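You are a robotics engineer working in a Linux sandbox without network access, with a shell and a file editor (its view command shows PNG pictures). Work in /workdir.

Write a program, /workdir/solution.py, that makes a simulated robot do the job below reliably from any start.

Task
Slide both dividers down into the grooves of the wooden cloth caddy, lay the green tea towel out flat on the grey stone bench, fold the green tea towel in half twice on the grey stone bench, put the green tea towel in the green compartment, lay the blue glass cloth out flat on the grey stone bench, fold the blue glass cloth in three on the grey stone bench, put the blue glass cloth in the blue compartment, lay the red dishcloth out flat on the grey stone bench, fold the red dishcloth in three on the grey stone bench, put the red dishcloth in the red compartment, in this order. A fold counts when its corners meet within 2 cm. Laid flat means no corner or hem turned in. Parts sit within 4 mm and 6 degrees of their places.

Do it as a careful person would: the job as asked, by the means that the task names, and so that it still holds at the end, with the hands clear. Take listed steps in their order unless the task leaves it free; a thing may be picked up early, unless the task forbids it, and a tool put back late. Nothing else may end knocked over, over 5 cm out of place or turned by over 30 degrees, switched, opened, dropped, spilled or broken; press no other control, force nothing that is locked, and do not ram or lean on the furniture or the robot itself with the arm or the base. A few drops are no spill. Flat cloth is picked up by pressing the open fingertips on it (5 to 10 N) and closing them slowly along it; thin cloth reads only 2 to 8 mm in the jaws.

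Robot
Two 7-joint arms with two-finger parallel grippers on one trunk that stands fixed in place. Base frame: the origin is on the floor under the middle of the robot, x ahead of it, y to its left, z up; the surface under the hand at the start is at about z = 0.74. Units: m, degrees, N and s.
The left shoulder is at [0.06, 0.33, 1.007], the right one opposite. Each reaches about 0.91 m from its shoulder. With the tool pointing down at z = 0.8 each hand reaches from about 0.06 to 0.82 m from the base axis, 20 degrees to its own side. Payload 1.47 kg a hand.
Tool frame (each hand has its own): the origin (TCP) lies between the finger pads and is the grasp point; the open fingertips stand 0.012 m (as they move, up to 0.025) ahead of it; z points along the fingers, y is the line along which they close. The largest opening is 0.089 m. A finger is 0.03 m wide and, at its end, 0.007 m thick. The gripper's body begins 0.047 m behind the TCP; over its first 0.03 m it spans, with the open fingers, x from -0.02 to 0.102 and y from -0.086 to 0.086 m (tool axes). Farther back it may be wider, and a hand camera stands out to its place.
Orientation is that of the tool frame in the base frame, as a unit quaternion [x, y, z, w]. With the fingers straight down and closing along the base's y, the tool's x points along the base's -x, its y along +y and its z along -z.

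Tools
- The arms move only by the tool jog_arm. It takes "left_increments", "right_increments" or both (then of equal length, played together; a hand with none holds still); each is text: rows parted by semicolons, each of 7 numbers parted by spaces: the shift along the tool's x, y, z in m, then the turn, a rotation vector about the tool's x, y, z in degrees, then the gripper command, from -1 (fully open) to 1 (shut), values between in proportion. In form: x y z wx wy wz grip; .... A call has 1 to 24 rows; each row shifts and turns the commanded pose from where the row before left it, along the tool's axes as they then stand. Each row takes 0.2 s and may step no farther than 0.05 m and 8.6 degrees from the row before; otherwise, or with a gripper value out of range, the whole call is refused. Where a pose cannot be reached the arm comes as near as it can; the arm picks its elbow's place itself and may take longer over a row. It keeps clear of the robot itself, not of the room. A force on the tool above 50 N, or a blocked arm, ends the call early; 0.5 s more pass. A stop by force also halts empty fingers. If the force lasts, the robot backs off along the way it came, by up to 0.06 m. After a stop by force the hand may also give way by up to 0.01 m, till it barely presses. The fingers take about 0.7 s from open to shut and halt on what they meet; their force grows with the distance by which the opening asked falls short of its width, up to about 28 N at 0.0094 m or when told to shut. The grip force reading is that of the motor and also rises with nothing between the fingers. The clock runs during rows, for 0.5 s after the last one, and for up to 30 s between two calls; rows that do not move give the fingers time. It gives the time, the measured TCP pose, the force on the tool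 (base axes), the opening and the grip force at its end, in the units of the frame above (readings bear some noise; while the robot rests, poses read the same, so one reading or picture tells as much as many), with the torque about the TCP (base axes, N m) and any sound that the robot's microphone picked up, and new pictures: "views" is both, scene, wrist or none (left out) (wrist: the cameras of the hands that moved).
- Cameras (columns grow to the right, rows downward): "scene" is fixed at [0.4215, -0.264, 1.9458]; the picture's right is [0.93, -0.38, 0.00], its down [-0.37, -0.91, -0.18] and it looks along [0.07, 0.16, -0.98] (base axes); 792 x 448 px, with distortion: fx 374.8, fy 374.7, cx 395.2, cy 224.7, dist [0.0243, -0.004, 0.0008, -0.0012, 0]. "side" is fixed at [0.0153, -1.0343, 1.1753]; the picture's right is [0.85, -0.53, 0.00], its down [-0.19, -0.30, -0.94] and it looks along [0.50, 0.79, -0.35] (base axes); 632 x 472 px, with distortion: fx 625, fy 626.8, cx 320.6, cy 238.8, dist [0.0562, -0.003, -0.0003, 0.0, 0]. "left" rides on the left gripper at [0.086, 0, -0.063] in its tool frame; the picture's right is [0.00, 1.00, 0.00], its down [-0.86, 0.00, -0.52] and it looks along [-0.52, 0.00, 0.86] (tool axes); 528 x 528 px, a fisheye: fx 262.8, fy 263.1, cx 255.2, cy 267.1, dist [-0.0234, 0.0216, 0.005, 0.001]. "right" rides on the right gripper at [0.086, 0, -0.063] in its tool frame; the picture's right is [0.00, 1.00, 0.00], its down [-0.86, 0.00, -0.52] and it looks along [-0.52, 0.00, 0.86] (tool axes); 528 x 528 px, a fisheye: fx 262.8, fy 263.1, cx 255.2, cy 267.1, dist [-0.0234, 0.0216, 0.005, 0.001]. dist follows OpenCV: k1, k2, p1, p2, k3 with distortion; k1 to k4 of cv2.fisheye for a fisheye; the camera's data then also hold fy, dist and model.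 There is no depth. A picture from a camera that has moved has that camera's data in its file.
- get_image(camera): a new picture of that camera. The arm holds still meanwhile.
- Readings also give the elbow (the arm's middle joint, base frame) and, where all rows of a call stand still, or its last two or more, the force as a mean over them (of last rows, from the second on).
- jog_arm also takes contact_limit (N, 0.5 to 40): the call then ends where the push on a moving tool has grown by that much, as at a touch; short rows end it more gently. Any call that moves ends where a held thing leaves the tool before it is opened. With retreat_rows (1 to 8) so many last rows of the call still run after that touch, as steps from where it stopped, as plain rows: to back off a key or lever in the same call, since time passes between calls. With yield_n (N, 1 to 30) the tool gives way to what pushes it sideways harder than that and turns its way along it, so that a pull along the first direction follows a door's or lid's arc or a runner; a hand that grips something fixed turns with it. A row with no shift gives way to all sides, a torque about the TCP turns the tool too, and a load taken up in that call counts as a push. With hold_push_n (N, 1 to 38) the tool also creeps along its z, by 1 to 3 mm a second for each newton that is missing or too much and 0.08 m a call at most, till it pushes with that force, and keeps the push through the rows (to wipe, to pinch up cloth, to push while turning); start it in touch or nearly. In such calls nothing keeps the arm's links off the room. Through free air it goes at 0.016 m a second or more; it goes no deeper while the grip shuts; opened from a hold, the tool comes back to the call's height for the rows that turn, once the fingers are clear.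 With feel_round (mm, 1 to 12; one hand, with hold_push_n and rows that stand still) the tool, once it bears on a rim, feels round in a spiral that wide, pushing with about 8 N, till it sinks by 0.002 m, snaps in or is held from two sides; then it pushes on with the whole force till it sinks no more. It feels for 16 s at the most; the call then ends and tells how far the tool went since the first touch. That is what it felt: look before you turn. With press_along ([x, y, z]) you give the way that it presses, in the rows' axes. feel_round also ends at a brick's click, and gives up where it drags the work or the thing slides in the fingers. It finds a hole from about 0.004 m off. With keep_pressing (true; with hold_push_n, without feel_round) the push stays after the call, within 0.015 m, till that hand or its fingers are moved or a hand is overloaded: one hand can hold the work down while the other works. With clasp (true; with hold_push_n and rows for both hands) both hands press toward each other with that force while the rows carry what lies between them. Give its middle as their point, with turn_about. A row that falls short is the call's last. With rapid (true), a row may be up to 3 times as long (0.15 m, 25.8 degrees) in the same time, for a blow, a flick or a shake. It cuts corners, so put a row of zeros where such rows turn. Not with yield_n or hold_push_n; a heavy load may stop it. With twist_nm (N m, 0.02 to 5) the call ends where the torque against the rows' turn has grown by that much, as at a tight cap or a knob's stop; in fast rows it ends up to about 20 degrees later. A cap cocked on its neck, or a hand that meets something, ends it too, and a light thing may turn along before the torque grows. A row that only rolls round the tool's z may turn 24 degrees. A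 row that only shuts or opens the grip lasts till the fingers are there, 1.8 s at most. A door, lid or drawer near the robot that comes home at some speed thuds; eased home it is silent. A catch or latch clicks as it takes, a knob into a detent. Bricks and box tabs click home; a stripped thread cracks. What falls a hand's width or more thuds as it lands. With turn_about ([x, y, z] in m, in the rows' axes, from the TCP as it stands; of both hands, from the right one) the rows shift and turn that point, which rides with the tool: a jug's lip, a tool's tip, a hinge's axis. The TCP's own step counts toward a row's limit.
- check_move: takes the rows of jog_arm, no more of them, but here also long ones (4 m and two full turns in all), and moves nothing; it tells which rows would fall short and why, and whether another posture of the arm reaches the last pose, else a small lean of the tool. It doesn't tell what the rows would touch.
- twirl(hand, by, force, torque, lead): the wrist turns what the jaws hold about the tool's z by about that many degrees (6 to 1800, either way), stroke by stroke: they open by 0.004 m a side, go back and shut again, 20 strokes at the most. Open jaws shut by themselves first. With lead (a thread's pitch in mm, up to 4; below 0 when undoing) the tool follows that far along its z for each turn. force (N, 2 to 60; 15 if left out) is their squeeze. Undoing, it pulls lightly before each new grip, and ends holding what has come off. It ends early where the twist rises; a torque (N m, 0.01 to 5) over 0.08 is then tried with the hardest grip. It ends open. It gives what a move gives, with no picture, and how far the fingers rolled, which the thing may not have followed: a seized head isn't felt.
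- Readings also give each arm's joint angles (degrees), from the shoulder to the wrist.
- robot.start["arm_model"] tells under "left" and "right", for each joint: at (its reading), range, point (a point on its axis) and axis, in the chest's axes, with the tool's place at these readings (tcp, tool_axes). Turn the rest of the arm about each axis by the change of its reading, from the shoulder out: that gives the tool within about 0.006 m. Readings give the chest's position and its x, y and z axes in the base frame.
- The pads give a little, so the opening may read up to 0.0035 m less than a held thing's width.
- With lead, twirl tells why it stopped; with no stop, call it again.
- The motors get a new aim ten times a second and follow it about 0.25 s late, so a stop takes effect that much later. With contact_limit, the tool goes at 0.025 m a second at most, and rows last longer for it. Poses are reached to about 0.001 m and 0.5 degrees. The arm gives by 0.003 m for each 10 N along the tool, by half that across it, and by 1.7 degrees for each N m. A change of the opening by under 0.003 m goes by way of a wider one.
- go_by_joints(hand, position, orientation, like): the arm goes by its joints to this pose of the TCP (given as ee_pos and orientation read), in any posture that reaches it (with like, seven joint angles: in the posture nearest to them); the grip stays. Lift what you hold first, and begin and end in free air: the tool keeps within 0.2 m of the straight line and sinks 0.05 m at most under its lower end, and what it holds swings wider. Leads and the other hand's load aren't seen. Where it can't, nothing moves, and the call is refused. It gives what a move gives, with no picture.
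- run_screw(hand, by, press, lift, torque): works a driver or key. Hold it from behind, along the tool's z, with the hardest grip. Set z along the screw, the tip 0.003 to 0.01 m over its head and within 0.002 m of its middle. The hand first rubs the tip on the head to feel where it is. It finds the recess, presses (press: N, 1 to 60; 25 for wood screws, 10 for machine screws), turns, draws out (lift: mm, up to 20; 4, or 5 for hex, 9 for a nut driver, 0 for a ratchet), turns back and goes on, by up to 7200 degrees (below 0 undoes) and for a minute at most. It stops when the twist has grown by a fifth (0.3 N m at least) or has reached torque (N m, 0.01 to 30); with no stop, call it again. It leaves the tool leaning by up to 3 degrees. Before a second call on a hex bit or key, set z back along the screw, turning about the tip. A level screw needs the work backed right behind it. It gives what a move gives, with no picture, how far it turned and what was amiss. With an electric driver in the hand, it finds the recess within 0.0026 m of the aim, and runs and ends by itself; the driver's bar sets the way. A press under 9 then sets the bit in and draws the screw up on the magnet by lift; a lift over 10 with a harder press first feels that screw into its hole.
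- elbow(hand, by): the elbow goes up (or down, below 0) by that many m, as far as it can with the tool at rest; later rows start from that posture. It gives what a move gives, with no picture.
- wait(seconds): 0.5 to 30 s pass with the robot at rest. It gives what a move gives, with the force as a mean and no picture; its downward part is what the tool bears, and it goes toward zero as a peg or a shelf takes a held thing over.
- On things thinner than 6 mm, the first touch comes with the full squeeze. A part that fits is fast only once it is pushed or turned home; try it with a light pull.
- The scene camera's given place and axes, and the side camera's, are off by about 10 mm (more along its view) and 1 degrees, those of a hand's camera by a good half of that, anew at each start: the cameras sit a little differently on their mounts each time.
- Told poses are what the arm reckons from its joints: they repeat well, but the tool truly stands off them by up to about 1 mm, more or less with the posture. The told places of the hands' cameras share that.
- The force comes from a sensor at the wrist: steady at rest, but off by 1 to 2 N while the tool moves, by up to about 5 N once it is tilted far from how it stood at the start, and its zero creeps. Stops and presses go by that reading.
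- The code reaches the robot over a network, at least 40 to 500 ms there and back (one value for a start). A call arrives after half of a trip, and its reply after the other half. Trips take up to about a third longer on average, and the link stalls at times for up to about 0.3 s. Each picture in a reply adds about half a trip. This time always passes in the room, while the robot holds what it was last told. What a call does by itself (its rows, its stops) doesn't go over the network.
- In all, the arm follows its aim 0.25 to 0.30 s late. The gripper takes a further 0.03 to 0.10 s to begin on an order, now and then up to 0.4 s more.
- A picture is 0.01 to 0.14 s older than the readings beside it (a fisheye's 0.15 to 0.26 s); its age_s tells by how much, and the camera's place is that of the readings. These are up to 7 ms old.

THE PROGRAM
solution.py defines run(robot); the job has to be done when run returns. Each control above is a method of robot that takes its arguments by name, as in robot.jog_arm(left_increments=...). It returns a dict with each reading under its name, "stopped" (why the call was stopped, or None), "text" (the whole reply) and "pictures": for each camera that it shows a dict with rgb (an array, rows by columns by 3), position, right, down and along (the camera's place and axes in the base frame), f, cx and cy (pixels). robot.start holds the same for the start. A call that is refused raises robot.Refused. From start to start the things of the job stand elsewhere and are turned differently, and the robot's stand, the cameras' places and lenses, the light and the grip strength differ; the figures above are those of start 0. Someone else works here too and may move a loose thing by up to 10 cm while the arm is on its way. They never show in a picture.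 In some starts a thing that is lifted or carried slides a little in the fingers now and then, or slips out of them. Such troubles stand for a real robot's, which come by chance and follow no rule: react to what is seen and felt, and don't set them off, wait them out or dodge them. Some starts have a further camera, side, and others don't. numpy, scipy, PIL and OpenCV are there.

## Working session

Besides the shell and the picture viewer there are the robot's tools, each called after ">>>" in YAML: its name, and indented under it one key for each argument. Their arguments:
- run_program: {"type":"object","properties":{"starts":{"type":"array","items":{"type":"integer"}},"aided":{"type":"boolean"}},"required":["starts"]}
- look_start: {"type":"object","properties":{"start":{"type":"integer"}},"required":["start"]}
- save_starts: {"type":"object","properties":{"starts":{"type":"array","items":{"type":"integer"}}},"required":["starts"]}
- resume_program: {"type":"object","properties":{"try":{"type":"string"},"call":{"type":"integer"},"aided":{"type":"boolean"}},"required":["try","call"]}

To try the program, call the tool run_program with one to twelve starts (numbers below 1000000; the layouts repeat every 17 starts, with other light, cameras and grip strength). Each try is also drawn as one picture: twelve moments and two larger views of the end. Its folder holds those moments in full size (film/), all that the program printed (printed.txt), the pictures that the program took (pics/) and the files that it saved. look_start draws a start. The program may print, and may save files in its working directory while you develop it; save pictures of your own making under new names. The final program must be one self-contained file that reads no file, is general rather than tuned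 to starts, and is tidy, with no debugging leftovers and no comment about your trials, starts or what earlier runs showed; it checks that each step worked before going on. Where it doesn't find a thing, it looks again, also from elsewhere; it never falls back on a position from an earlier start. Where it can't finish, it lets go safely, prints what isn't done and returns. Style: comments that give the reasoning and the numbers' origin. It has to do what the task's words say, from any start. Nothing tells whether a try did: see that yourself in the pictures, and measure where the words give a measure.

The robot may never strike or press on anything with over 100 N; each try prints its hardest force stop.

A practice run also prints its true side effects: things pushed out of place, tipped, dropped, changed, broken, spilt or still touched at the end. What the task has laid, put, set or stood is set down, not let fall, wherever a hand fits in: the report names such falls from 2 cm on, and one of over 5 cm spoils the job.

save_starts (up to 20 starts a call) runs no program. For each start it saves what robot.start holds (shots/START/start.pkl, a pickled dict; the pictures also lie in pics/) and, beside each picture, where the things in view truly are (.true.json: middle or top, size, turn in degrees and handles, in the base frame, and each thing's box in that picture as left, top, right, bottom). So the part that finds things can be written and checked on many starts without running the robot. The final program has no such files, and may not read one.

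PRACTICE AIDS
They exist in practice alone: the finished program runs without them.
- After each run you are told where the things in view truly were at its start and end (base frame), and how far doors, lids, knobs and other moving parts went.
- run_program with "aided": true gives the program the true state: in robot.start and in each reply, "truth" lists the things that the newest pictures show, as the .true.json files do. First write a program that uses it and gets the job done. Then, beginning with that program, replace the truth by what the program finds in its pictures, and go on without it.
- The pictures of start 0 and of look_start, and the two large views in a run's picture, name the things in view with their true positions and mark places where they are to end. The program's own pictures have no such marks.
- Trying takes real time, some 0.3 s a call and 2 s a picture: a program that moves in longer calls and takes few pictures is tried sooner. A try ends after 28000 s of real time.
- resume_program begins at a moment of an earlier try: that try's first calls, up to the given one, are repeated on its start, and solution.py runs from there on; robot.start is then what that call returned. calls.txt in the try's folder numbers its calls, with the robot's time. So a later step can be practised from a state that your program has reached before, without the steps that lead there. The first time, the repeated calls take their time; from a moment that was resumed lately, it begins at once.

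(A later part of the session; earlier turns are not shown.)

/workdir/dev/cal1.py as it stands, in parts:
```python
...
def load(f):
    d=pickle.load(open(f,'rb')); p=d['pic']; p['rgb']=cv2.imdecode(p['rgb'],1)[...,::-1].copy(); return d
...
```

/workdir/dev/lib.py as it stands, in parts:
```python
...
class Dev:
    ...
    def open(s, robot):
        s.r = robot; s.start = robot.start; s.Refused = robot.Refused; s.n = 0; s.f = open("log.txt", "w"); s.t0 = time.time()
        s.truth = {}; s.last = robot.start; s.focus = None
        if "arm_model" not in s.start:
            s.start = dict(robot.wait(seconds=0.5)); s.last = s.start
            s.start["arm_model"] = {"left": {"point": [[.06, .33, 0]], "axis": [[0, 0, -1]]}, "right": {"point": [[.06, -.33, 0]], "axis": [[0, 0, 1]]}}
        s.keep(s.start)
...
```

View /tmp/m.png

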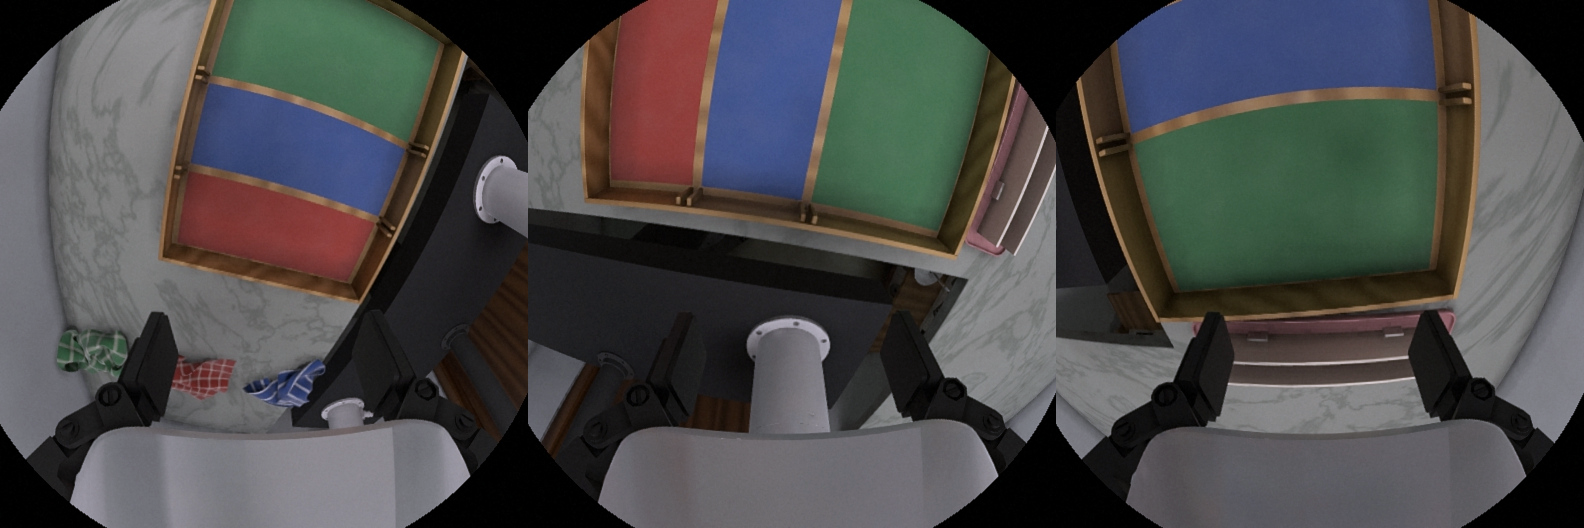

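```bash
cd /workdir/dev; grep -n "TROUBLE\|STATE step\|UNHOOK\|^ONE\|PINCH" ../runs/044_start132/log.txt | cut -c1-130 | awk 'NR<=26 || /step|UNHOOK|TROUBLE/' | head -60; python3 - <<'E'
import cv2,numpy as np,pickle
def L(f): return cv2.imdecode(pickle.load(open(f,'rb'))['pic']['rgb'],1)
d='/workdir/runs/044_start132/'
cv2.imwrite('/tmp/m.png',np.hstack([cv2.resize(L(d+f)[60:360,80:440],None,fx=2,fy=2) for f in('p0000_left.pkl','p0003_left.pkl')]))
E
```

```text
1:STATE step finding the caddy t0
49:STATE step setting the dividers t62
159:TROUBLE the divider does not enter its grooves
204:TROUBLE stopped in row 9 (right hand): the held thing left the tool; the commanded pose is now the measured one
243:TROUBLE no divider was found
363:TROUBLE the divider does not enter its grooves
442:TROUBLE a divider would not go into its grooves
446:STATE step folding and stowing the green cloth t434
461:ONE right [0.4489 0.3227] 0.8
470:PINCH 8 r 40 p20 9.6/23 =9.6
501:ONE left [0.7347 0.3515] 0.81
514:PINCH 8 l 40 p1 6.8/13 =4.4
544:PINCH 8 l 40 p1 2.8/15 =2.8 r 40 p31 5.6/15 =5.6
595:PINCH 8 l 40 p0 2.4/12 =2.4 r 40 p31 3.2/15 =3.2
726:PINCH 8 l 40 p0 1.6/23 =1.6 r 40 p0 2.8/16 =2.8
737:PINCH 8 l 48 p0 2.8/6 =2.4
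943:STATE step folding and stowing the blue cloth t1568
962:ONE right [ 0.4029 -1.0343] 0.96
971:PINCH 8 r 40 p20 3.2/15 =3.2
1013:TROUBLE stopped in row 14 (right hand): the arm was blocked (hand on something outside); the commanded pose is now the measur
1033:ONE right [0.4499 0.317 ] 0.94
1042:PINCH 8 r 40 p30 2.8/23 =2.8
1080:ONE right [ 0.3801 -0.9659] 0.96
1091:PINCH 8 r 40 p10 4.0/5 =2.8
1133:UNHOOK [0.4926 0.1964] [array([0.5185, 0.2615]), array([0.5835, 0.1185])]
1138:ONE right [0.385  0.2307] 0.98
1254:UNHOOK [0.5334 0.109 ] [array([0.511 , 0.1747]), array([0.5677, 0.0488])]
1366:UNHOOK [0.4511 0.2467] [array([0.3934, 0.2108]), array([0.5075, 0.2865])]
1487:UNHOOK [0.4052 0.2934] [array([0.3917, 0.3293]), array([0.4842, 0.2027])]
1595:UNHOOK [0.5381 0.0768] [array([0.5585, 0.0545]), array([0.5155, 0.1945])]
1671:TROUBLE the cloths do not come apart
1790:UNHOOK [0.4541 0.2431] [array([0.5569, 0.242 ]), array([0.3853, 0.2412])]
1889:UNHOOK [0.5715 0.0545] [array([0.5057, 0.1544]), array([0.5915, 0.0335])]
1993:UNHOOK [0.5786 0.1264] [array([0.5423, 0.186 ]), array([0.6265, 0.0745])]
2099:UNHOOK [0.4733 0.2498] [array([0.4155, 0.2095]), array([0.591 , 0.2267])]
2210:UNHOOK [0.5367 0.2911] [array([0.4677, 0.302 ]), array([0.5971, 0.2556])]
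2288:TROUBLE the cloths do not come apart
3069:TROUBLE there is no room for that move
```

View /tmp/m.png

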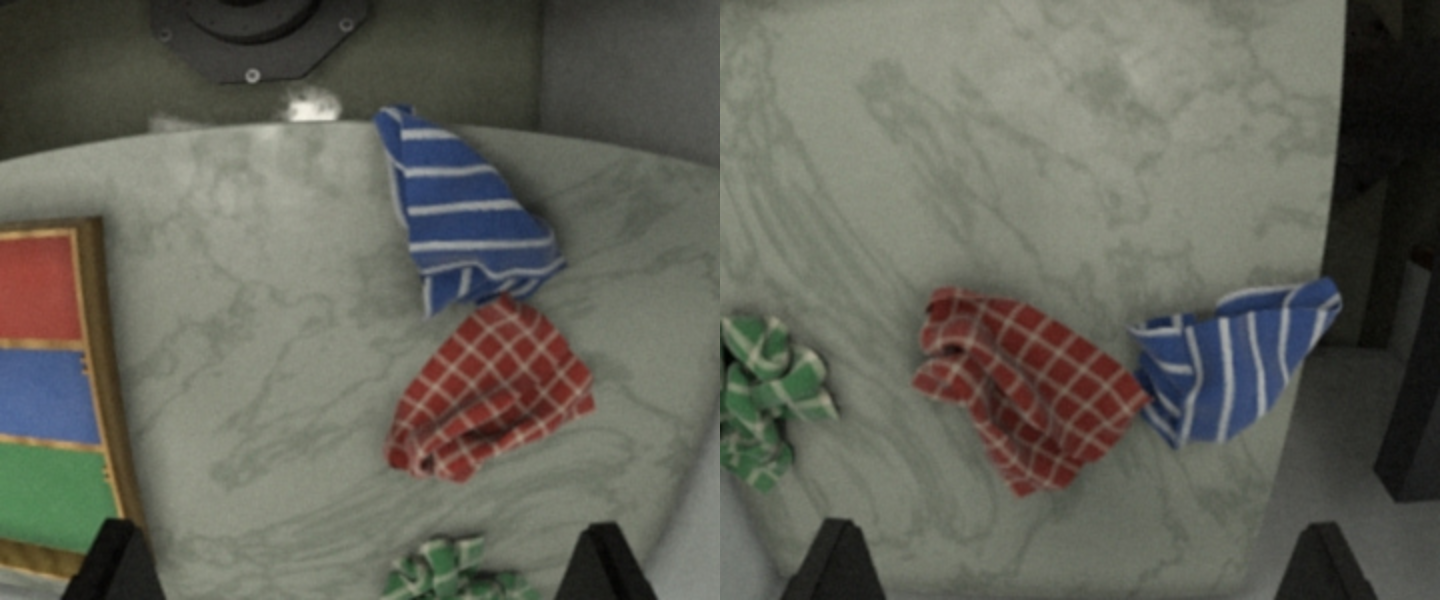

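```bash
cd /workdir/dev; for d in ../runs/*_start{64,81,98,115,132}; do echo $d; grep "^ONE\|PINCH\|UNHOOK" $d/log.txt | head -5 | cut -c1-100; done; sed -n 1004,1016p ../runs/044_start132/log.txt | cut -c1-220; grep -c "arm was blocked" ../runs/04[34]*/log.txt ../runs/039*/log.txt | grep -v ":0"; sed -n 1,110p src/d_outline.py
```

```text
../runs/026_start64
ONE right [0.453 0.325] 0.82
PINCH 8 r 40 p30 3.1/24 =3.1
ONE left [0.7399 0.3535] 0.71
PINCH 8 l 40 p1 3.7/5 =2.4
ONE right [0.5287 0.1807] 0.71
../runs/027_start81
../runs/036_start98
ONE right [0.4481 0.3211] 0.82
PINCH 8 r 40 p21 3.1/28 =3.1
ONE left [0.735  0.3491] 0.75
PINCH 8 l 40 p1 6.5/11 =2.8
PINCH 8 l 40 p0 2.8/8 =2.5 r 40 p41 2.5/28 =2.5
../runs/038_start98
PINCH 8 l 40 p1 2.5/18 =2.5 r 40 p0 2.5/19 =2.5
../runs/039_start115
ONE right [0.4504 0.3223] 0.8
PINCH 8 r 40 p30 3.7/20 =3.7
ONE left [0.7361 0.3503] 0.74
PINCH 8 l 40 p1 6.1/7 =3.1
ONE left [0.6242 0.2765] 0.89
../runs/043_start115
ONE right [0.4537 0.3252] 0.77
PINCH 8 r 40 p30 3.1/14 =3.7
ONE left [0.7401 0.3543] 0.76
PINCH 8 l 40 p0 5.4/13 =2.7
ONE right [0.5722 0.2854] 0.95
../runs/044_start132
ONE right [0.4489 0.3227] 0.8
PINCH 8 r 40 p20 9.6/23 =9.6
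ONE left [0.7347 0.3515] 0.81
PINCH 8 l 40 p1 6.8/13 =4.4
PINCH 8 l 40 p1 2.8/15 =2.8 r 40 p31 5.6/15 =5.6
#412 jog_arm {'left_increments': 1, 'right_increments': 1} real 3/1727 sim 857.3
      l [0.5718, 0.247, 0.7713] F [-0.3, -0.7, 1.4] T [0.11, -0.02, -0.01] gap 0.0148 0.2 elb [0.24 0.32 1.25] [  3  26   6 117  -4  36  24]
      r [0.4402, 0.2226, 0.7748] F [-0.2, 0.2, 0.0] T [-0.02, -0.06, -0.01] gap 0.0148 0.1 elb [ 0.24 -0.17  1.18] [ 37  46  24  94 -46  32  54]
#413 jog_arm {'left_increments': 4, 'right_increments': 4, 'hold_push_n': 24} real 7/1734 sim 858.8
      l [0.575, 0.2463, 0.7688] F [-4.5, -0.1, 21.9] T [0.09, 0.26, -0.03] gap 0.0156 1.3 elb [0.24 0.31 1.24] [  3  27   6 117  -4  36  24]
      r [0.4452, 0.2293, 0.7684] F [-4.6, -5.1, 17.9] T [-0.21, 0.05, -0.05] gap 0.0152 0.7 elb [ 0.24 -0.16  1.17] [ 38  48  23  91 -46  31  54]
#414 jog_arm {'left_increments': 14, 'right_increments': 14, 'hold_push_n': 24} real 18/1752 sim 862.9 STOP stopped in row 14 (right hand): the arm was blocked (hand on something outside); the commanded pose is now the m
      l [0.6242, 0.255, 0.7683] F [-0.8, -0.3, 3.2] T [0.1, -0.01, 0.0] gap 0.0144 0.0 elb [0.27 0.32 1.22] [  3  34   5 104  -4  41  22]
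      r [0.4348, 0.2272, 0.7689] F [0.5, 0.4, 0.4] T [-0.06, 0.02, 0.01] gap 0.0148 0.1 elb [ 0.23 -0.16  1.18] [ 42  44  17  96 -52  26  63]
TROUBLE stopped in row 14 (right hand): the arm was blocked (hand on something outside); the commanded pose is now the measured one
#415 jog_arm {'left_increments': 1, 'right_increments': 1} real 5/1757 sim 864.2
      l [0.624, 0.2552, 0.7678] F [-0.1, -0.3, 2.2] T [0.11, 0.03, -0.01] gap 0.0392 0.1 elb [0.27 0.32 1.22] [  3  34   5 105  -4  41  22]
      r [0.4341, 0.2277, 0.7686] F [-0.2, 0.3, -0.1] T [-0.04, -0.06, -0.03] gap 0.0396 0.0 elb [ 0.23 -0.16  1.18] [ 42  44  18  96 -52  26  63]
../runs/043_start130/log.txt:2
../runs/044_start132/log.txt:2
../runs/044_start141/log.txt:1
../runs/039_start119/log.txt:2
# ---------------------------------------------------------------- seeing cloth

CLOTH_SIZE = {"green": (0.384, 0.27), "blue": (0.239, 0.239), "red": (0.238, 0.238)}  # without white hems


class Tip:
    """A convex corner of a silhouette. outward is the bearing of its bisector, out of the cloth, and
    trust the chance that it is one of the cloth's own corners and not the end of a crease.
    clean is near 1 where it also lies open: square, and with the weave along both edges."""

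    def __init__(self, xy, outward, trust=1.0, clean=1.0):
        self.xy, self.outward, self.trust, self.clean = np.array(xy, float), outward, trust, clean


class Outline:
    """A cloth's silhouette on the bench."""

    def __init__(self, view, colour, rough, shown):
        self.view, self.colour = view, colour
        self.grid = grid = Grid(rough.min(axis=0) - 0.03, rough.max(axis=0) + 0.03, BENCH_Z + 0.003, 0.001)
        self.rgb = view.sample(grid.points)
        self.dye = tint(cv2.GaussianBlur(self.rgb, (0, 0), 1.0), colour) * shown(grid)
        dyed = (self.dye > 0.4 * np.median(self.dye[self.dye > 0.14])).astype(np.uint8)
        # Closing bridges the white lines of the pattern.
        closed = cv2.morphologyEx(cv2.medianBlur(dyed, 3), cv2.MORPH_CLOSE, grid.disc(0.009))
        border = max(cv2.findContours(closed, cv2.RETR_EXTERNAL, cv2.CHAIN_APPROX_NONE)[0], key=cv2.contourArea)
        self.mask = cv2.drawContours(np.zeros_like(closed), [border], 0, 1, -1)
        self.area = float(self.mask.sum()) * grid.cell ** 2
        self.inside = grid.xy[::4, ::4][self.mask[::4, ::4] > 0]
        self.centre = self.inside.mean(axis=0)
        self.whole = bool(view.sees(grid.points)[cv2.dilate(self.mask, grid.disc(0.008)) > 0].all())
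        rim = ndimage.gaussian_filter1d(grid.low + border[:, 0, ::-1] * grid.cell, 1.5, axis=0, mode="wrap")
        if cv2.contourArea(rim.astype(np.float32), oriented=True) < 0:
            rim = rim[::-1]
        way = np.r_[0, np.cumsum(np.linalg.norm(np.diff(rim, axis=0), axis=1))]
        self.rim = np.column_stack([np.interp(np.arange(0, way[-1], 0.001), way, c) for c in rim.T])  # anticlockwise, 1 mm apart
        self.slope = (np.gradient(self.dye, axis=0) + 1j * np.gradient(self.dye, axis=1)) * cv2.erode(self.mask, grid.disc(0.003))
        self.tips = self.find_tips()

    def nearest(self, xy):
        return self.rim[np.linalg.norm(self.rim - xy, axis=1).argmin()]

    def box(self):
        """The frame, along its length and pointing away from the robot, and the size of the least box around it."""
        middle, size, yaw = cv2.minAreaRect((self.rim * 1000).astype(np.float32))
        return Frame(*np.array(middle) / 1000, wrap(yaw + 90 * (size[1] > size[0]), 180)), np.sort(size)[::-1] / 1000

    def along_weave(self, xy, direction):
        """Near 1 where the pattern at xy runs along or square to direction, as it does at a hem."""
        slope = self.slope[np.linalg.norm(self.grid.xy - xy, axis=-1) < 0.022] / complex(*direction)
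        strength = np.abs(slope) ** 2
        return float((strength * np.cos(4 * np.angle(slope))).sum() / (strength.sum() + 0.03))

    def find_tips(self):
        rim = self.rim
        before, after = rim - np.roll(rim, 20, axis=0), np.roll(rim, -20, axis=0) - rim
        bend = np.degrees(np.arctan2(before[:, 0] * after[:, 1] - before[:, 1] * after[:, 0], (before * after).sum(axis=1)))
        tips = []
        for i in np.flatnonzero((bend == ndimage.maximum_filter1d(bend, 31, mode="wrap")) & (bend > 35)):
            edges = [fit_line(rim[(i + sign * np.arange(4, 28)) % len(rim)]) for sign in (-1, 1)]
            apex = crossing(*edges)
            if norm(apex - rim[i]) > 0.008:
                apex = rim[i]
            (_, a), (_, b) = edges
            angle = np.degrees(np.arccos(np.clip(a @ b, -1, 1)))
            # A crease through a hem makes an angle above 90 degrees, with one edge askew to the weave,
            # and it lies nearer to the middle than the corner that it hides.
            weave = [self.along_weave(p + 0.008 * d, d) for p, d in edges]
            odds = (90 - angle) / 20 + 1.6 * sum(weave) + 3.5 * (norm(apex - self.centre) / np.sqrt(self.area) - 0.9)
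            clean = np.exp(-((angle - 90) / 20) ** 2) * np.clip(min(weave) / 0.7, 0, 1)
            tips.append(Tip(apex, bearing(-a - b), 1 / (1 + np.exp(-odds)), clean))
        return tips


def waviness(shade, mask):
    """How many degrees the pattern in a 1 mm grid strays from its main direction. Pleats and puckers bend its lines."""
    inner = ndimage.distance_transform_edt(mask) > 5
    if not inner.any():
        return 45.0
    slope = (np.gradient(shade, axis=0) + 1j * np.gradient(shade, axis=1)) * inner
    weave = np.abs(slope) ** 2 * np.exp(4j * np.angle(slope))  # alike for warp and weft
    return float(np.percentile(np.abs(np.angle(ndimage.gaussian_filter(weave, 10)[inner] / weave.sum(), deg=True)), 97)) / 4


def raggedness(outline, corner, *toward):
    """How far the pattern in the 6 cm at a corner is from plain rows and columns, which make a picture of
    rank one. Where the top layer ends short or is turned in, its lines break off."""
    steps = np.arange(0.002, 0.06, 0.001)[:, None]
    rows, columns = (steps * unit(point - corner) for point in toward)
    strengths = np.linalg.svd(outline.grid.value(outline.dye, corner + rows[:, None] + columns), compute_uv=False)
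    return norm(strengths[1:]) / max(strengths[0], 1e-9)


class Quad:
    """The four straight sides that fit an outline best. Its corners go anticlockwise from the near right one."""

    def __init__(self, outline):
        rim = outline.rim
        corners = cv2.boxPoints(cv2.minAreaRect((rim * 1000).astype(np.float32))) / 1000
        corners = np.array(sorted(corners, key=lambda c: bearing(c - outline.centre)), float)
        for _ in range(2):
            ends = [np.linalg.norm(rim - c, axis=1).argmin() for c in corners]
            runs = [np.roll(rim, -a, axis=0)[:max((b - a) % len(rim), 10)] for a, b in zip(ends, np.roll(ends, -1))]
            runs = [run[len(run) // 10:-len(run) // 10] for run in runs]
            lines = [fit_line(run) for run in runs]
            corners = np.array([crossing(lines[i - 1], lines[i]) for i in range(4)])
        self.corners = corners
        self.sides = np.roll(corners, -1, axis=0) - corners
        self.lengths = np.linalg.norm(self.sides, axis=1)
        self.diagonals = np.linalg.norm(corners[2:] - corners[:2], axis=1)
```

```bash
cd /workdir/dev; for s in 044_start141 043_start130 039_start119; do grep -B4 -A3 "STOP.*arm was blocked" ../runs/$s/log.txt | cut -c1-210; echo; done; sed -n 110,170p src/d_outline.py
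```

```text
      l [0.7152, 0.3185, 0.7705] F [-2.0, 0.4, 4.6] T [0.02, -0.13, -0.02] gap 0.012 0.1 elb [0.29 0.34 1.19] [ -2  41   1 115 -12 -16   7]
      r [0.7037, 0.1307, 0.7691] F [-0.2, 0.0, 5.2] T [-0.22, 0.09, -0.01] gap 0.0256 0.2 elb [ 0.32 -0.21  1.07] [ 22  68  20  58  -2  32 -37]
#1170 jog_arm {'left_increments': 1} real 1/5340 sim 2851.4
      l [0.715, 0.3185, 0.7706] F [-1.4, 0.2, 2.4] T [0.05, -0.15, 0.0] gap 0.012 0.1 elb [0.29 0.34 1.19] [ -2  41   1 115 -12 -16   7]
#1171 jog_arm {'left_increments': 5, 'contact_limit': 8} real 13/5353 sim 2859.0 STOP stopped in row 5 (left hand): the arm was blocked (forearm on something outside); the commanded pose is now the measured one
      l [0.7321, 0.4594, 0.7789] F [-1.0, 0.5, -0.2] T [0.07, -0.15, -0.03] gap 0.012 0.0 elb [0.27 0.46 1.17] [-37  47  22 106 -28  -8  -3]
      ! the left forearm leant on something, up to 54 N
      ! hardest press of base, trunk or arm so far: 53 N

      r [0.7584, -0.0518, 0.7722] F [0.4, 1.9, 0.6] T [-0.26, 0.09, -0.1] gap 0.0125 0.1 elb [ 0.34 -0.32  1.12] [ -3  59  30  84   7  10 -51]
#427 jog_arm {'left_increments': 8, 'right_increments': 8, 'hold_push_n': 5} real 4/1691 sim 964.4
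      l [0.6061, -0.0563, 0.7661] F [-0.6, 0.3, 5.0] T [0.07, 0.1, 0.0] gap 0.0247 0.3 elb [0.28 0.18 1.14] [35 53  1 72 -1 55 64]
      r [0.7639, -0.0476, 0.7691] F [-1.2, 0.8, 5.6] T [-0.27, 0.12, -0.1] gap 0.0125 0.0 elb [ 0.34 -0.31  1.11] [ -2  60  30  82   7  10 -51]
#428 jog_arm {'right_increments': 1} real 1/1693 sim 965.1 STOP stopped in row 1 (left hand): the arm was blocked (arm near the other arm); the commanded pose is now the measured one
      r [0.7639, -0.0477, 0.7693] F [0.1, 1.9, 1.7] T [-0.28, 0.08, -0.11] gap 0.0125 0.1 elb [ 0.34 -0.31  1.11] [ -2  60  29  82   7  10 -51]
TROUBLE stopped in row 1 (left hand): the arm was blocked (arm near the other arm); the commanded pose is now the measured one
#429 jog_arm {'left_increments': 14, 'right_increments': 14} real 5/1698 sim 969.6

SPAN 0.394
#181 jog_arm {'left_increments': 3, 'right_increments': 3} real 4/541 sim 370.9
      l [0.3466, 0.4714, 1.0336] F [-0.5, 0.0, 0.5] T [-0.08, -0.11, -0.01] gap 0.0046 23.4 elb [0.02 0.27 1.3 ] [ -38  -23   18  127   -6   86 -137]
      r [0.3396, 0.0893, 1.0351] F [0.0, 0.2, 0.1] T [0.01, 0.0, -0.03] gap 0.0018 27.7 elb [ 0.12 -0.28  1.29] [ 15   7  44  99  -5  76 -74]
#182 jog_arm {'left_increments': 18, 'right_increments': 18} real 11/553 sim 375.2 STOP stopped in row 17 (left hand): the arm was blocked; the commanded pose is now the measured one
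      l [0.6595, 0.4724, 0.8022] F [0.2, 0.3, 0.9] T [-0.09, 0.06, -0.02] gap 0.0046 23.5 elb [0.27 0.41 1.2 ] [ -26   40   19   91  -26   53 -109]
      r [0.6551, 0.0897, 0.8033] F [-0.2, 0.0, 0.1] T [0.0, 0.0, -0.02] gap 0.0018 28.1 elb [ 0.31 -0.2   1.1 ] [ 22  62  27  56 -27  60 -89]
      ! the left forearm leant on something, up to 20 N

        self.diagonals = np.linalg.norm(corners[2:] - corners[:2], axis=1)


class Spread:
    """What an outline lacks of the whole cloth lying out."""

    def __init__(self, outline):
        rim = outline.rim
        self.corners = self.full_corners(outline)
        self.fill = outline.area / np.prod(CLOTH_SIZE[outline.colour])
        ends = [np.linalg.norm(rim - c, axis=1).argmin() for c in self.corners]
        self.shown = rim[ends]
        self.missing = np.linalg.norm(self.corners - self.shown, axis=1)
        self.hems = np.roll(self.corners, -1, axis=0) - self.corners
        # A limp cloth lies a little askew, so each corner is judged by its own two hems.
        edges = [[fit_line(rim[(end + sign * np.arange(16, 56)) % len(rim)]) for sign in (-1, 1)] for end in ends]
        points = np.array([crossing(*pair) for pair in edges])
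        self.angles = np.array([np.degrees(np.arccos(np.clip(a @ b, -1, 1))) for (_, a), (_, b) in edges])
        self.blunt = np.array([norm(p - outline.nearest(p)) for p in points])
        self.short = np.linalg.norm(self.hems, axis=1) - np.linalg.norm(np.roll(points, -1, axis=0) - points, axis=1)
        self.opened = self.fill > 0.72 and self.missing.max() < 0.1
        # The narrowest flap that stays turned in is 15 mm wide, and as a dog's ear 10 mm deep.
        self.flat = self.fill > 0.962 and self.blunt.max() < 0.0078 and self.short.max() < 0.012

    @staticmethod
    def full_corners(outline):
        """The rectangle of the cloth's size that covers the outline and runs along as much of the rim as it can."""
        half, best = np.array(CLOTH_SIZE[outline.colour]) / 2, (-np.inf, None)
        for yaw in np.arange(0, 180, 0.5):
            frame = Frame(0, 0, yaw)
            rim = frame.to_own(outline.rim[::3])
            low, high = np.percentile(rim, [4, 96], axis=0)
            for flush in ((0, 0), (0, 1), (1, 0), (1, 1)):
                middle = np.where(flush, high - half, low + half)
                beyond = (np.abs(rim - middle) - half).max(axis=1)
                score = np.exp(-(beyond / 0.004) ** 2).sum() - np.maximum(beyond - 0.004, 0).sum() / 0.005
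                if score > best[0]:
                    best = (score, frame.to_base(middle + half * CORNERS))
        return best[1]


def find_cloth(view, colour, work, anywhere=False):
    """The outline of a cloth on the bench (anywhere: on the caddy too), or None where too little of it shows."""
    def shown(grid):
        middle, width = COMPARTMENTS[colour]
        uv = work.caddy.to_own(grid.xy)
        clear = (np.abs(uv - [0, middle]) > [CADDY_HALF[0], width / 2 + 0.01] if anywhere else np.abs(uv) > CADDY_HALF).any(axis=-1)
        if work.tray and colour == "red":
            clear &= (np.abs(work.tray.to_own(grid.xy)) > TRAY_HALF + 0.015).any(axis=-1)
        return view.sees(grid.points) & clear & (grid.xy[..., 0] > work.front)

    grid = Grid((work.front, -1.25), (work.back + 0.03, work.left_wall + 0.03), BENCH_Z, 0.004)
    near = np.linalg.norm(grid.xy - view.position[:2], axis=-1) < 1.3 * (view.position[2] - BENCH_Z)
    dyed = ((tint(view.sample(grid.points), colour) > 0.16) & shown(grid) & near).astype(np.uint8)
    blobs = cv2.morphologyEx(cv2.medianBlur(dyed, 3), cv2.MORPH_CLOSE, grid.disc(0.016))
    count, labels, stats, _ = cv2.connectedComponentsWithStats(blobs)
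    if count < 2 or stats[1:, cv2.CC_STAT_AREA].max() * grid.cell ** 2 < 0.003:
        return None
    return Outline(view, colour, grid.xy[labels == 1 + stats[1:, cv2.CC_STAT_AREA].argmax()], shown)
```

```bash
cd /workdir/dev; cat zt.py; for d in ../runs/044_*; do echo $(basename $d); grep -A1 "fold23[89]x\|RESULT.*stow\|^STOWED" $d/log.txt | grep -v "^--\|^#" | cut -c1-230 | grep -v green; done | head -40
```

```text
import sys,glob,re,numpy as np
def unit(v): return v/np.linalg.norm(v)
for d in sorted(sum((glob.glob(f'../runs/{r}_start*') for r in sys.argv[1:]),[])):
    seq=None
    for l in open(d+'/log.txt'):
        m=re.match(r'STATE \d+ (\w+) t',l)
        if m: col=m[1]
        m=re.match(r"RESULT (\d+) (\S+) (\[.*?\]) z (\[.*?\]) (.*) C (\[\[.*\]\])",l)
        if m and len(eval(m[3]))==4:
            C=np.column_stack([eval(m[6]),eval(m[4])])
            if m[2].startswith('fold'): seq=[('Z',C)]
            elif seq and m[2]=='slid': seq.append(('sl',C))
            elif seq and m[2]=='stowed':
                seq.append(('S',C)); C0=seq[0][1]; P=[(0,1),(3,2)] if np.linalg.norm(C0[0]-C0[1])<np.linalg.norm(C0[0]-C0[3]) else [(0,3),(1,2)]
                T=[c for k,c in seq if k=='t']
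                if T and T[0][P[0][0],0]>T[0][P[1][0],0]: P=P[::-1]
                print(d[9:].replace('start',''),col[0],*[f"{k}:"+'/'.join(str(round(np.linalg.norm(c[a]-c[b]))) for a,b in P) for k,c in seq],g); seq=None
        m=re.match(r'TRACK .* (\[\[.*\]\])',l)
        if m and seq: seq.append(('t',np.array(eval(m[1]))))
        m=re.match(r'SCOOP (\d\S+)',l)
        if m: g=m[1]
044_start131
RESULT 378 stowed [5, 10, 12, 12, 13, 9] z [5, 8, 0, 10] {} C [[94, -60], [94, -56], [103, -53], [103, -55]] 0.763
WAVY 4
RESULT 485 fold239x80 [67, 71, -1, 0] z [14, 7, 4, 14] len [90, 248, 87, 251] excess [16, 11] wavy 3.2  C [[12, -121], [-54, -109], [-10, 127], [60, 113]]
RESULT 529 stowed [71, 58, 11, 2] z [0, 3, 6, 0] {} C [[129, -37], [120, 35], [-119, 33], [-118, -25]] 0.764
WAVY 5
RESULT 609 fold238x79 [68, 86, -1, -1] z [0, 5, 1, 1] len [88, 239, 77, 252] excess [14, 7] wavy 7.1  C [[-14, 128], [53, 118], [23, -120], [-62, -107]]
RESULT 652 stowed [45, 91, -9, -2] z [5, 0, 3, 5] {} C [[-116, 23], [-126, -22], [119, -51], [123, 40]] 0.776
WAVY 17
044_start132
RESULT 382 stowed [4, 9, 22, 19, 19, 20] z [9, 7, 8, 0] {} C [[86, 58], [86, 55], [105, 55], [104, 51]] 0.769
WAVY 3
044_start133
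RESULT 270 stowed [8, 5, 16, 7, 14, 10] z [5, 5, 1, 0] {} C [[92, 63], [100, 61], [104, 59], [104, 54]] 0.772
WAVY 8
RESULT 383 fold239x80 [67, 67, 2, 7] z [17, 6, 1, 10] len [82, 248, 86, 251] excess [16, 9] wavy 5.4  C [[18, -124], [-48, -112], [-13, 130], [52, 114]]
RESULT 427 stowed [70, 62, 12, 6] z [0, 3, 9, 0] {} C [[136, -35], [122, 34], [-121, 20], [-113, -41]] 0.764
WAVY 5
RESULT 579 fold238x79 [62, 48, 2, 3] z [17, 19, 0, 0] len [79, 257, 79, 243] excess [19, 6] wavy 9.6  C [[7, -124], [52, 117], [6, 130], [-53, -109]]
RESULT 624 stowed [24, -42, 79, 15] z [18, 0, 12, 0] {} C [[145, -24], [-97, -47], [-111, -4], [65, -45]] 0.779
WAVY 17
044_start134
RESULT 307 stowed [7, 6, 7, 19, 13, 13] z [2, 4, 1, 1] {} C [[108, 59], [101, 58], [119, 51], [114, 56]] 0.766
WAVY 4
RESULT 628 fold239x80 [54, 66, 9, 11] z [3, 9, 0, 3] len [87, 239, 73, 243] excess [9, 7] wavy 8.2  C [[17, 121], [29, -120], [-37, -133], [-37, 111]]
RESULT 671 stowed [54, 65, 4, 2] z [4, 0, 13, 6] {} C [[-128, -39], [118, -35], [118, 30], [-126, 15]] 0.76
WAVY 6
RESULT 766 fold238x79 [71, 65, 6, 4] z [17, 0, 1, 22] len [82, 247, 88, 243] excess [12, 11] wavy 13.4  C [[23, -125], [-48, -115], [-31, 122], [34, 114]]
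RESULT 809 stowed [77, 54, 17, 6] z [0, 9, 13, 0] {} C [[127, -42], [113, 36], [-125, 34], [-121, -20]] 0.763
WAVY 4
044_start135
044_start136
RESULT 338 stowed [8, 7, 9, 12, 9, 12] z [8, 11, 0, 3] {} C [[106, -54], [100, -51], [102, -54], [101, -60]] 0.764
WAVY 3
RESULT 465 fold239x80 [67, 72, -6, 0] z [6, 14, 20, 0] len [94, 250, 75, 244] excess [12, 10] wavy 6.9  C [[-34, -113], [33, -117], [29, 120], [-43, 118]]
TROUBLE the fold came out crooked
RESULT 541 fold239x80 [94, 87, -2, -1] z [0, 5, 0, 3] len [87, 242, 85, 251] excess [11, 11] wavy 4.1  C [[46, -116], [-48, -119], [-47, 120], [40, 122]]
RESULT 585 stowed [93, 84, -8, -7] z [3, 9, 0, 3] {} C [[-118, -48], [-127, 46], [117, 44], [125, -39]] 0.767
WAVY 4
RESULT 856 fold238x79 [68, 67, -1, 15] z [3, 14, 3, 4] len [75, 245, 86, 248] excess [12, 7] wavy 5.8  C [[-40, 121], [28, 124], [35, -120], [-32, -107]]
```

```bash
cd /workdir/dev; sed -n 120,340p src/a_motion.py; grep -h "^bench" ../runs/044_start141/log.txt ../runs/039_start119/log.txt; grep -l "leant on" ../runs/0[34]*/log.txt; grep -B16 "^#1171 " ../runs/044_start141/log.txt | grep -v "^      r" | cut -c1-170
```

```text
def tip_pose(tip, yaw, lean=(0.0, 0.0), gap=0.0):
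    """The pose that brings the point between the fingertips to tip."""
    return Pose(np.asarray(tip) - tool_axes(yaw, lean)[:, 2] * tip_length(gap), yaw, lean, gap)


# ---------------------------------------------------------------- arms

class Arms:
    """Turns poses in the base frame into rows of jog_arm, and keeps the newest readings."""

    def __init__(self, robot):
        self.robot, self.read = robot, robot.start
        chest = np.array(self.read["chest position"])
        model = robot.start["arm_model"]
        self.shoulder = {h: chest + model[h]["point"][0] for h in HANDS}
        # The arms are mirror images: their first and last joints count in opposite senses.
        self.sense = {h: model[h]["axis"][0][2] for h in HANDS}
        self.asked_gap = {h: FULL_GAP for h in HANDS}

    def gap(self, hand):
        return self.read[hand + "_finger_gap"]

    def holds(self, hand):
        return self.asked_gap[hand] == 0 and self.gap(hand) > EMPTY_GAP

    def force(self, hand):
        return np.array(self.read[hand + "_contact_force"])

    def axes(self, hand):
        return Rotation.from_quat(self.read[hand + "_orientation"]).as_matrix()

    def pose(self, hand):
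        p, axes = np.array(self.read[hand + "_ee_pos"]), self.axes(hand)
        lean = unit(axes[:2, 2]) * np.degrees(np.arctan2(norm(axes[:2, 2]), -axes[2, 2]))
        yaw = bearing(-(turned([lean[1], -lean[0], 0]).T @ axes)[:, 0])
        by_wrist = self.middle_yaw(hand, p) - self.sense[hand] * self.read[hand + "_joint angles"][6]
        return Pose(p, by_wrist + wrap(yaw - by_wrist), lean, self.asked_gap[hand])

    def middle_yaw(self, hand, p):
        """The yaw at which the last joint stands mid-range; it turns 175 degrees either way."""
        return bearing(np.asarray(p)[:2] - self.shoulder[hand][:2]) + 180

    def yaws(self, hand, p, yaw, period=180.0, slack=25.0):
        """All yaws equal to this one, up to period, that leave the last joint some slack."""
        middle = self.middle_yaw(hand, p)
        options = middle + wrap(yaw - middle, period) + period * np.arange(-2, 3)
        return [float(y) for y in options if abs(y - middle) <= 175 - slack]

    def wrist(self, hand, pose):
        """By arm_model it lies 0.247 m behind the TCP and 0.076 m off the tool's axis, on the near side."""
        along = pose.axes[:, 2]
        behind = pose.p - 0.247 * along
        radial = unit(behind[:2] - self.shoulder[hand][:2])
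        return behind - 0.076 * unit(np.cross(along, [-radial[1], radial[0], 0]))

    def stretch(self, hand, pose):
        """Distance from shoulder to wrist: 0.644 m when the arm is straight."""
        return norm(self.wrist(hand, pose) - self.shoulder[hand])

    def body(self, hand, pose):
        """Centres and radii of spheres that cover the hand and, with the elbow upright, the forearm."""
        finger, link = pose.gap / 2 + 0.005, 0.03 + 0.4 * pose.gap
        parts = np.array([[0, finger, 0, 0.017], [0, -finger, 0, 0.017], [0, link, -0.05, 0.022],
                          [0, -link, -0.05, 0.022], [0.086, 0, -0.066, 0.024], [-0.045, 0, -0.07, 0.022],
                          [0, 0.02, -0.1, 0.043], [0, -0.02, -0.1, 0.043], [0, 0, -0.16, 0.05], [0, 0, -0.235, 0.058]])
        wrist = self.wrist(hand, pose)
        out = wrist - self.shoulder[hand]
        part = (UPPER_ARM ** 2 - FOREARM ** 2 + out @ out) / (2 * out @ out)
        rise = np.sqrt(max(UPPER_ARM ** 2 - part ** 2 * out @ out, 0))
        elbow = self.shoulder[hand] + part * out + rise * unit(UP - out * out[2] / (out @ out))
        return (np.vstack([pose.p + parts[:, :3] @ pose.axes.T, np.linspace(wrist, elbow, 5)]),
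                np.r_[parts[:, 3], np.linspace(0.06, 0.08, 5)])

    def margins(self, poses):
        """The distances that the arms keep from each other and from the room, with these poses."""
        bodies = {h: self.body(h, poses.get(h) or self.pose(h)) for h in HANDS}
        (left, left_radii), (right, right_radii) = bodies.values()
        apart = np.linalg.norm(left[:, None] - right, axis=-1) - left_radii[:, None] - right_radii
        # The fingers, first in a body, are there to touch things.
        room = [self.room_around(bodies[h][0][2:]) - bodies[h][1][2:] for h in poses]
        return np.concatenate([apart.min(axis=0), *room, [self.elbow_room(h, bodies[h][0]) for h in poses]])

    def elbow_room(self, hand, body):
        """The elbow has its housing on one side, out to 0.115 m, and it wanders. Once the upper arm
        tips back past the vertical, the elbow gives way sideways rather than backward."""
        wrist, elbow, shoulder = body[-5], body[-1], self.shoulder[hand]
        back = max((elbow - shoulder)[:2] @ heading(self.middle_yaw(hand, wrist)), 0)
        sideways = shoulder + [0, SIDE[hand] * 1.2 * back, UPPER_ARM]
        return float((self.room_around(np.array([elbow, sideways])) - [0.152, 0.12]).min())

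    def clearance(self, poses):
        return float(self.margins(poses).min())

    def room_around(self, points):
        """How far each point is from what stands in the room."""
        raise NotImplementedError

    def mind_elbow(self):
        """Straight moves let the left elbow wander toward the wall, by up to 8 mm a row. Near the
        wall it is raised upright again. Tells how many rows may pass before the next such check."""
        def spare():
            return self.room_around(np.array([self.read["left_elbow"]]))[0] - 0.135

        if spare() < 0.05 and self.read["left_elbow"][1] - self.body("left", self.pose("left"))[0][-1, 1] > 0.015:
            before = spare()  #DEV
            self.read = self.robot.elbow(hand="left", by=0.08)
            DEV.log("ELBOW", round(before, 3), round(spare(), 3))  #DEV
        return int(np.clip(spare() / 0.009, 6, 24))

    def check_way(self, track):
        """The robot's own guard knows neither the room nor the cameras on the hands."""
        least = min(0.0, self.clearance(track[0]) - 0.003)
        if any(self.clearance(poses) < least for poses in track[1:]):
            DEV.log("NO ROOM", np.argmin([self.clearance(p) for p in track]), len(track), round(min(self.clearance(p) for p in track), 3), {h[0]: (p.p, round(p.yaw), p.lean.round()) for h, p in track[-1].items()})  #DEV
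            raise NoRoom("there is no room for that move")

    def reaches(self, hand, pose):
        return 0.21 < self.stretch(hand, pose) < 0.632

    def within_reach(self, hand, pose):
        """The pose, leaning outward about the fingertips no more than the arm needs."""
        outward = heading(self.middle_yaw(hand, pose.p) - 180)
        for degrees in range(0, 56, 2):
            option = tip_pose(pose.tip, pose.yaw, pose.lean + outward * degrees, pose.gap)
            if self.stretch(hand, option) < 0.625:
                break
        return option

    def play(self, rows, **options):
        """rows: for each hand a list of (shift, turn, opening) in tool axes."""
        text = {h + "_increments": "; ".join(
            " ".join(f"{v:.5f}" for v in (*shift, *turn, np.clip(1 - 2 * gap / FULL_GAP, -1, 1)))
            for shift, turn, gap in rows[h]) for h in rows}
        self.read = self.robot.jog_arm(**text, **options)
        for hand in rows:
            self.asked_gap[hand] = rows[hand][-1][2]
        return self.read["stopped"]

    def track(self, waypoints, speed):
        """Poses row by row, on straight lines from where the hands are through waypoints ({hand: Pose})."""
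        hands = [h for h in HANDS if any(h in w for w in waypoints)]
        track = [{h: self.pose(h) for h in hands}]
        for waypoint in waypoints:
            start = track[-1]
            goal = {**start, **waypoint}
            # A row lasts 0.2 s and may hold 0.05 m and 8.6 degrees. In a leaning hand, yaw and lean partly add up.
            count = max(max(norm(goal[h].p - start[h].p) / (0.2 * speed),
                            norm([goal[h].yaw - start[h].yaw, *(goal[h].lean - start[h].lean)]) / (8.2 - norm(goal[h].lean) / 40))
                        for h in hands)
            count = max(1, int(np.ceil(count)))
            track += [{h: start[h].toward(goal[h], (i + 1) / count) for h in hands} for i in range(count)]
        return track

    def eased(self, track):
        """The track with the same fingertips, but the wrists swung as far as reach and room demand."""
        def posed(change):
            return {h: tip_pose(p.tip, p.yaw + c[0], p.lean + c[1:], p.gap)
                    for (h, p), c in zip(wanted.items(), change.reshape(-1, 3))}

        def faults(change):
            poses = posed(change)
            limits = [(self.stretch(h, p) - 0.618, 0.22 - self.stretch(h, p),
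                       (abs(p.yaw - self.middle_yaw(h, p.p)) - 158) / 1000) for h, p in poses.items()]
            excess = np.maximum(np.r_[np.ravel(limits), 0.012 - self.margins(poses)], 0)
            return np.r_[excess / 0.003, change / 30, (change - before) / 40]

        out, before = track[:1], np.zeros(3 * len(track[0]))
        for wanted in track[1:]:
            if norm(faults(before)) > 0.01:
                before = least_squares(faults, before, method="lm", ftol=1e-3, max_nfev=60).x
            out.append(posed(before))
        return out

    def carry(self, *waypoints, speed=0.24, **options):
        """Like move, where only the fingertips' way matters."""
        return self.move(*self.eased(self.track(waypoints, 0.9 * speed))[1:], speed=speed, **options)

    def move(self, *waypoints, speed=0.24, **options):
        """Go through waypoints in straight lines. Tells whether a touch ended it."""
        track = self.track(waypoints, speed)
        hands = list(track[0])
        self.check_way(track)
        while len(track) > 1:
            count = self.mind_elbow() if "left" in hands and not options else 24
            rows = {h: [(a[h].axes.T @ (b[h].p - a[h].p),
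                         Rotation.from_matrix(a[h].axes.T @ b[h].axes).as_rotvec(degrees=True), b[h].gap)
                        for a, b in zip(track, track[1:count + 1])] for h in hands}
            loaded = [h for h in HANDS if self.holds(h)]
            stopped = self.play(rows, **options)
            if not stopped:
                track = track[count:]
            elif "left the tool" in stopped and all(self.gap(h) > EMPTY_GAP for h in loaded):
                # Fingers that merely rested on something set this stop off too, as they rise.
                track = self.track(track[int(re.search(r"row (\d+)", stopped + "row 1")[1]):], speed)
            elif "contact_limit" in options:
                return True
            else:
                raise Trouble(stopped)
        return False

    def go(self, hand, *poses, **options):
        return self.move(*({hand: pose} for pose in poses), **options)

    def set_gap(self, gaps):
        self.play({h: [(np.zeros(3), np.zeros(3), gap)] for h, gap in gaps.items()})

    def swing(self, hand, pose):
        """Go there through free air and arrive with the elbow upright, where it clears the walls.
        Straight moves let the elbow wander, so every cycle of work holds one of these."""
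        self.check_way([{hand: self.pose(hand).toward(pose, part)} for part in np.linspace(0, 1, 10)])
        middle, sense = self.middle_yaw(hand, pose.p), self.sense[hand]
        upright = [sense * (middle - 180), 10.0, 0.0, 100.0, 0.0, 80.0, sense * (middle - pose.yaw)]
        try:
            self.read = self.robot.go_by_joints(hand=hand, position=pose.p.tolist(), like=upright,
                                                orientation=Rotation.from_matrix(pose.axes).as_quat().tolist())
        except self.robot.Refused as e:  #DEV
            DEV.log("SWING REFUSED", e); self.go(hand, pose.but(gap=self.asked_gap[hand]))  #DEV
        except self.robot.Refused:
            self.go(hand, pose.but(gap=self.asked_gap[hand]))
        if self.read["stopped"]:
            raise Trouble(self.read["stopped"])
bench 0.22600000000000012 0.7860000000000006 0.5870000000000006
bench 0.27700000000000014 0.8370000000000006 0.5360000000000006
../runs/036_start95/log.txt
../runs/039_start110/log.txt
../runs/039_start119/log.txt
../runs/043_start127/log.txt
../runs/044_start137/log.txt
../runs/044_start141/log.txt
#1165 jog_arm {'left_increments': 2, 'right_increments': 2} real 1/5330 sim 2841.4
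      l [0.6033, 0.2286, 1.0484] F [-0.3, 0.0, 0.1] T [0.04, -0.07, -0.02] gap 0.0888 0.1 elb [0.18 0.3  1.28] [ 13  15  -3  85   1  80 100]
#1166 get_image {'camera': 'left'} real 1/5331 sim 2841.4
STATE 1166 green t5331 fill 0.95 true 0.95 short [80, -10, -6, 7] blunt [2, 3, 4, 5] 
#1167 jog_arm {'left_increments': 16, 'right_increments': 16} real 3/5334 sim 2846.9
      l [0.7112, 0.3187, 0.7911] F [-0.8, 0.2, 0.2] T [0.08, -0.09, 0.0] gap 0.012 0.1 elb [0.28 0.34 1.21] [ -3  37   1 117 -12 -14   7]
#1168 jog_arm {'left_increments': 2, 'right_increments': 2} real 1/5336 sim 2848.1
      l [0.7115, 0.3187, 0.7729] F [-0.7, 0.2, 0.2] T [0.08, -0.08, 0.0] gap 0.012 0.0 elb [0.29 0.34 1.2 ] [ -2  40   1 116 -12 -16   7]
#1169 jog_arm {'left_increments': 8, 'right_increments': 8, 'hold_push_n': 5} real 3/5339 sim 2850.4
      l [0.7152, 0.3185, 0.7705] F [-2.0, 0.4, 4.6] T [0.02, -0.13, -0.02] gap 0.012 0.1 elb [0.29 0.34 1.19] [ -2  41   1 115 -12 -16   7]
#1170 jog_arm {'left_increments': 1} real 1/5340 sim 2851.4
      l [0.715, 0.3185, 0.7706] F [-1.4, 0.2, 2.4] T [0.05, -0.15, 0.0] gap 0.012 0.1 elb [0.29 0.34 1.19] [ -2  41   1 115 -12 -16   7]
#1171 jog_arm {'left_increments': 5, 'contact_limit': 8} real 13/5353 sim 2859.0 STOP stopped in row 5 (left hand): the arm was blocked (forearm on something outside); th
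```

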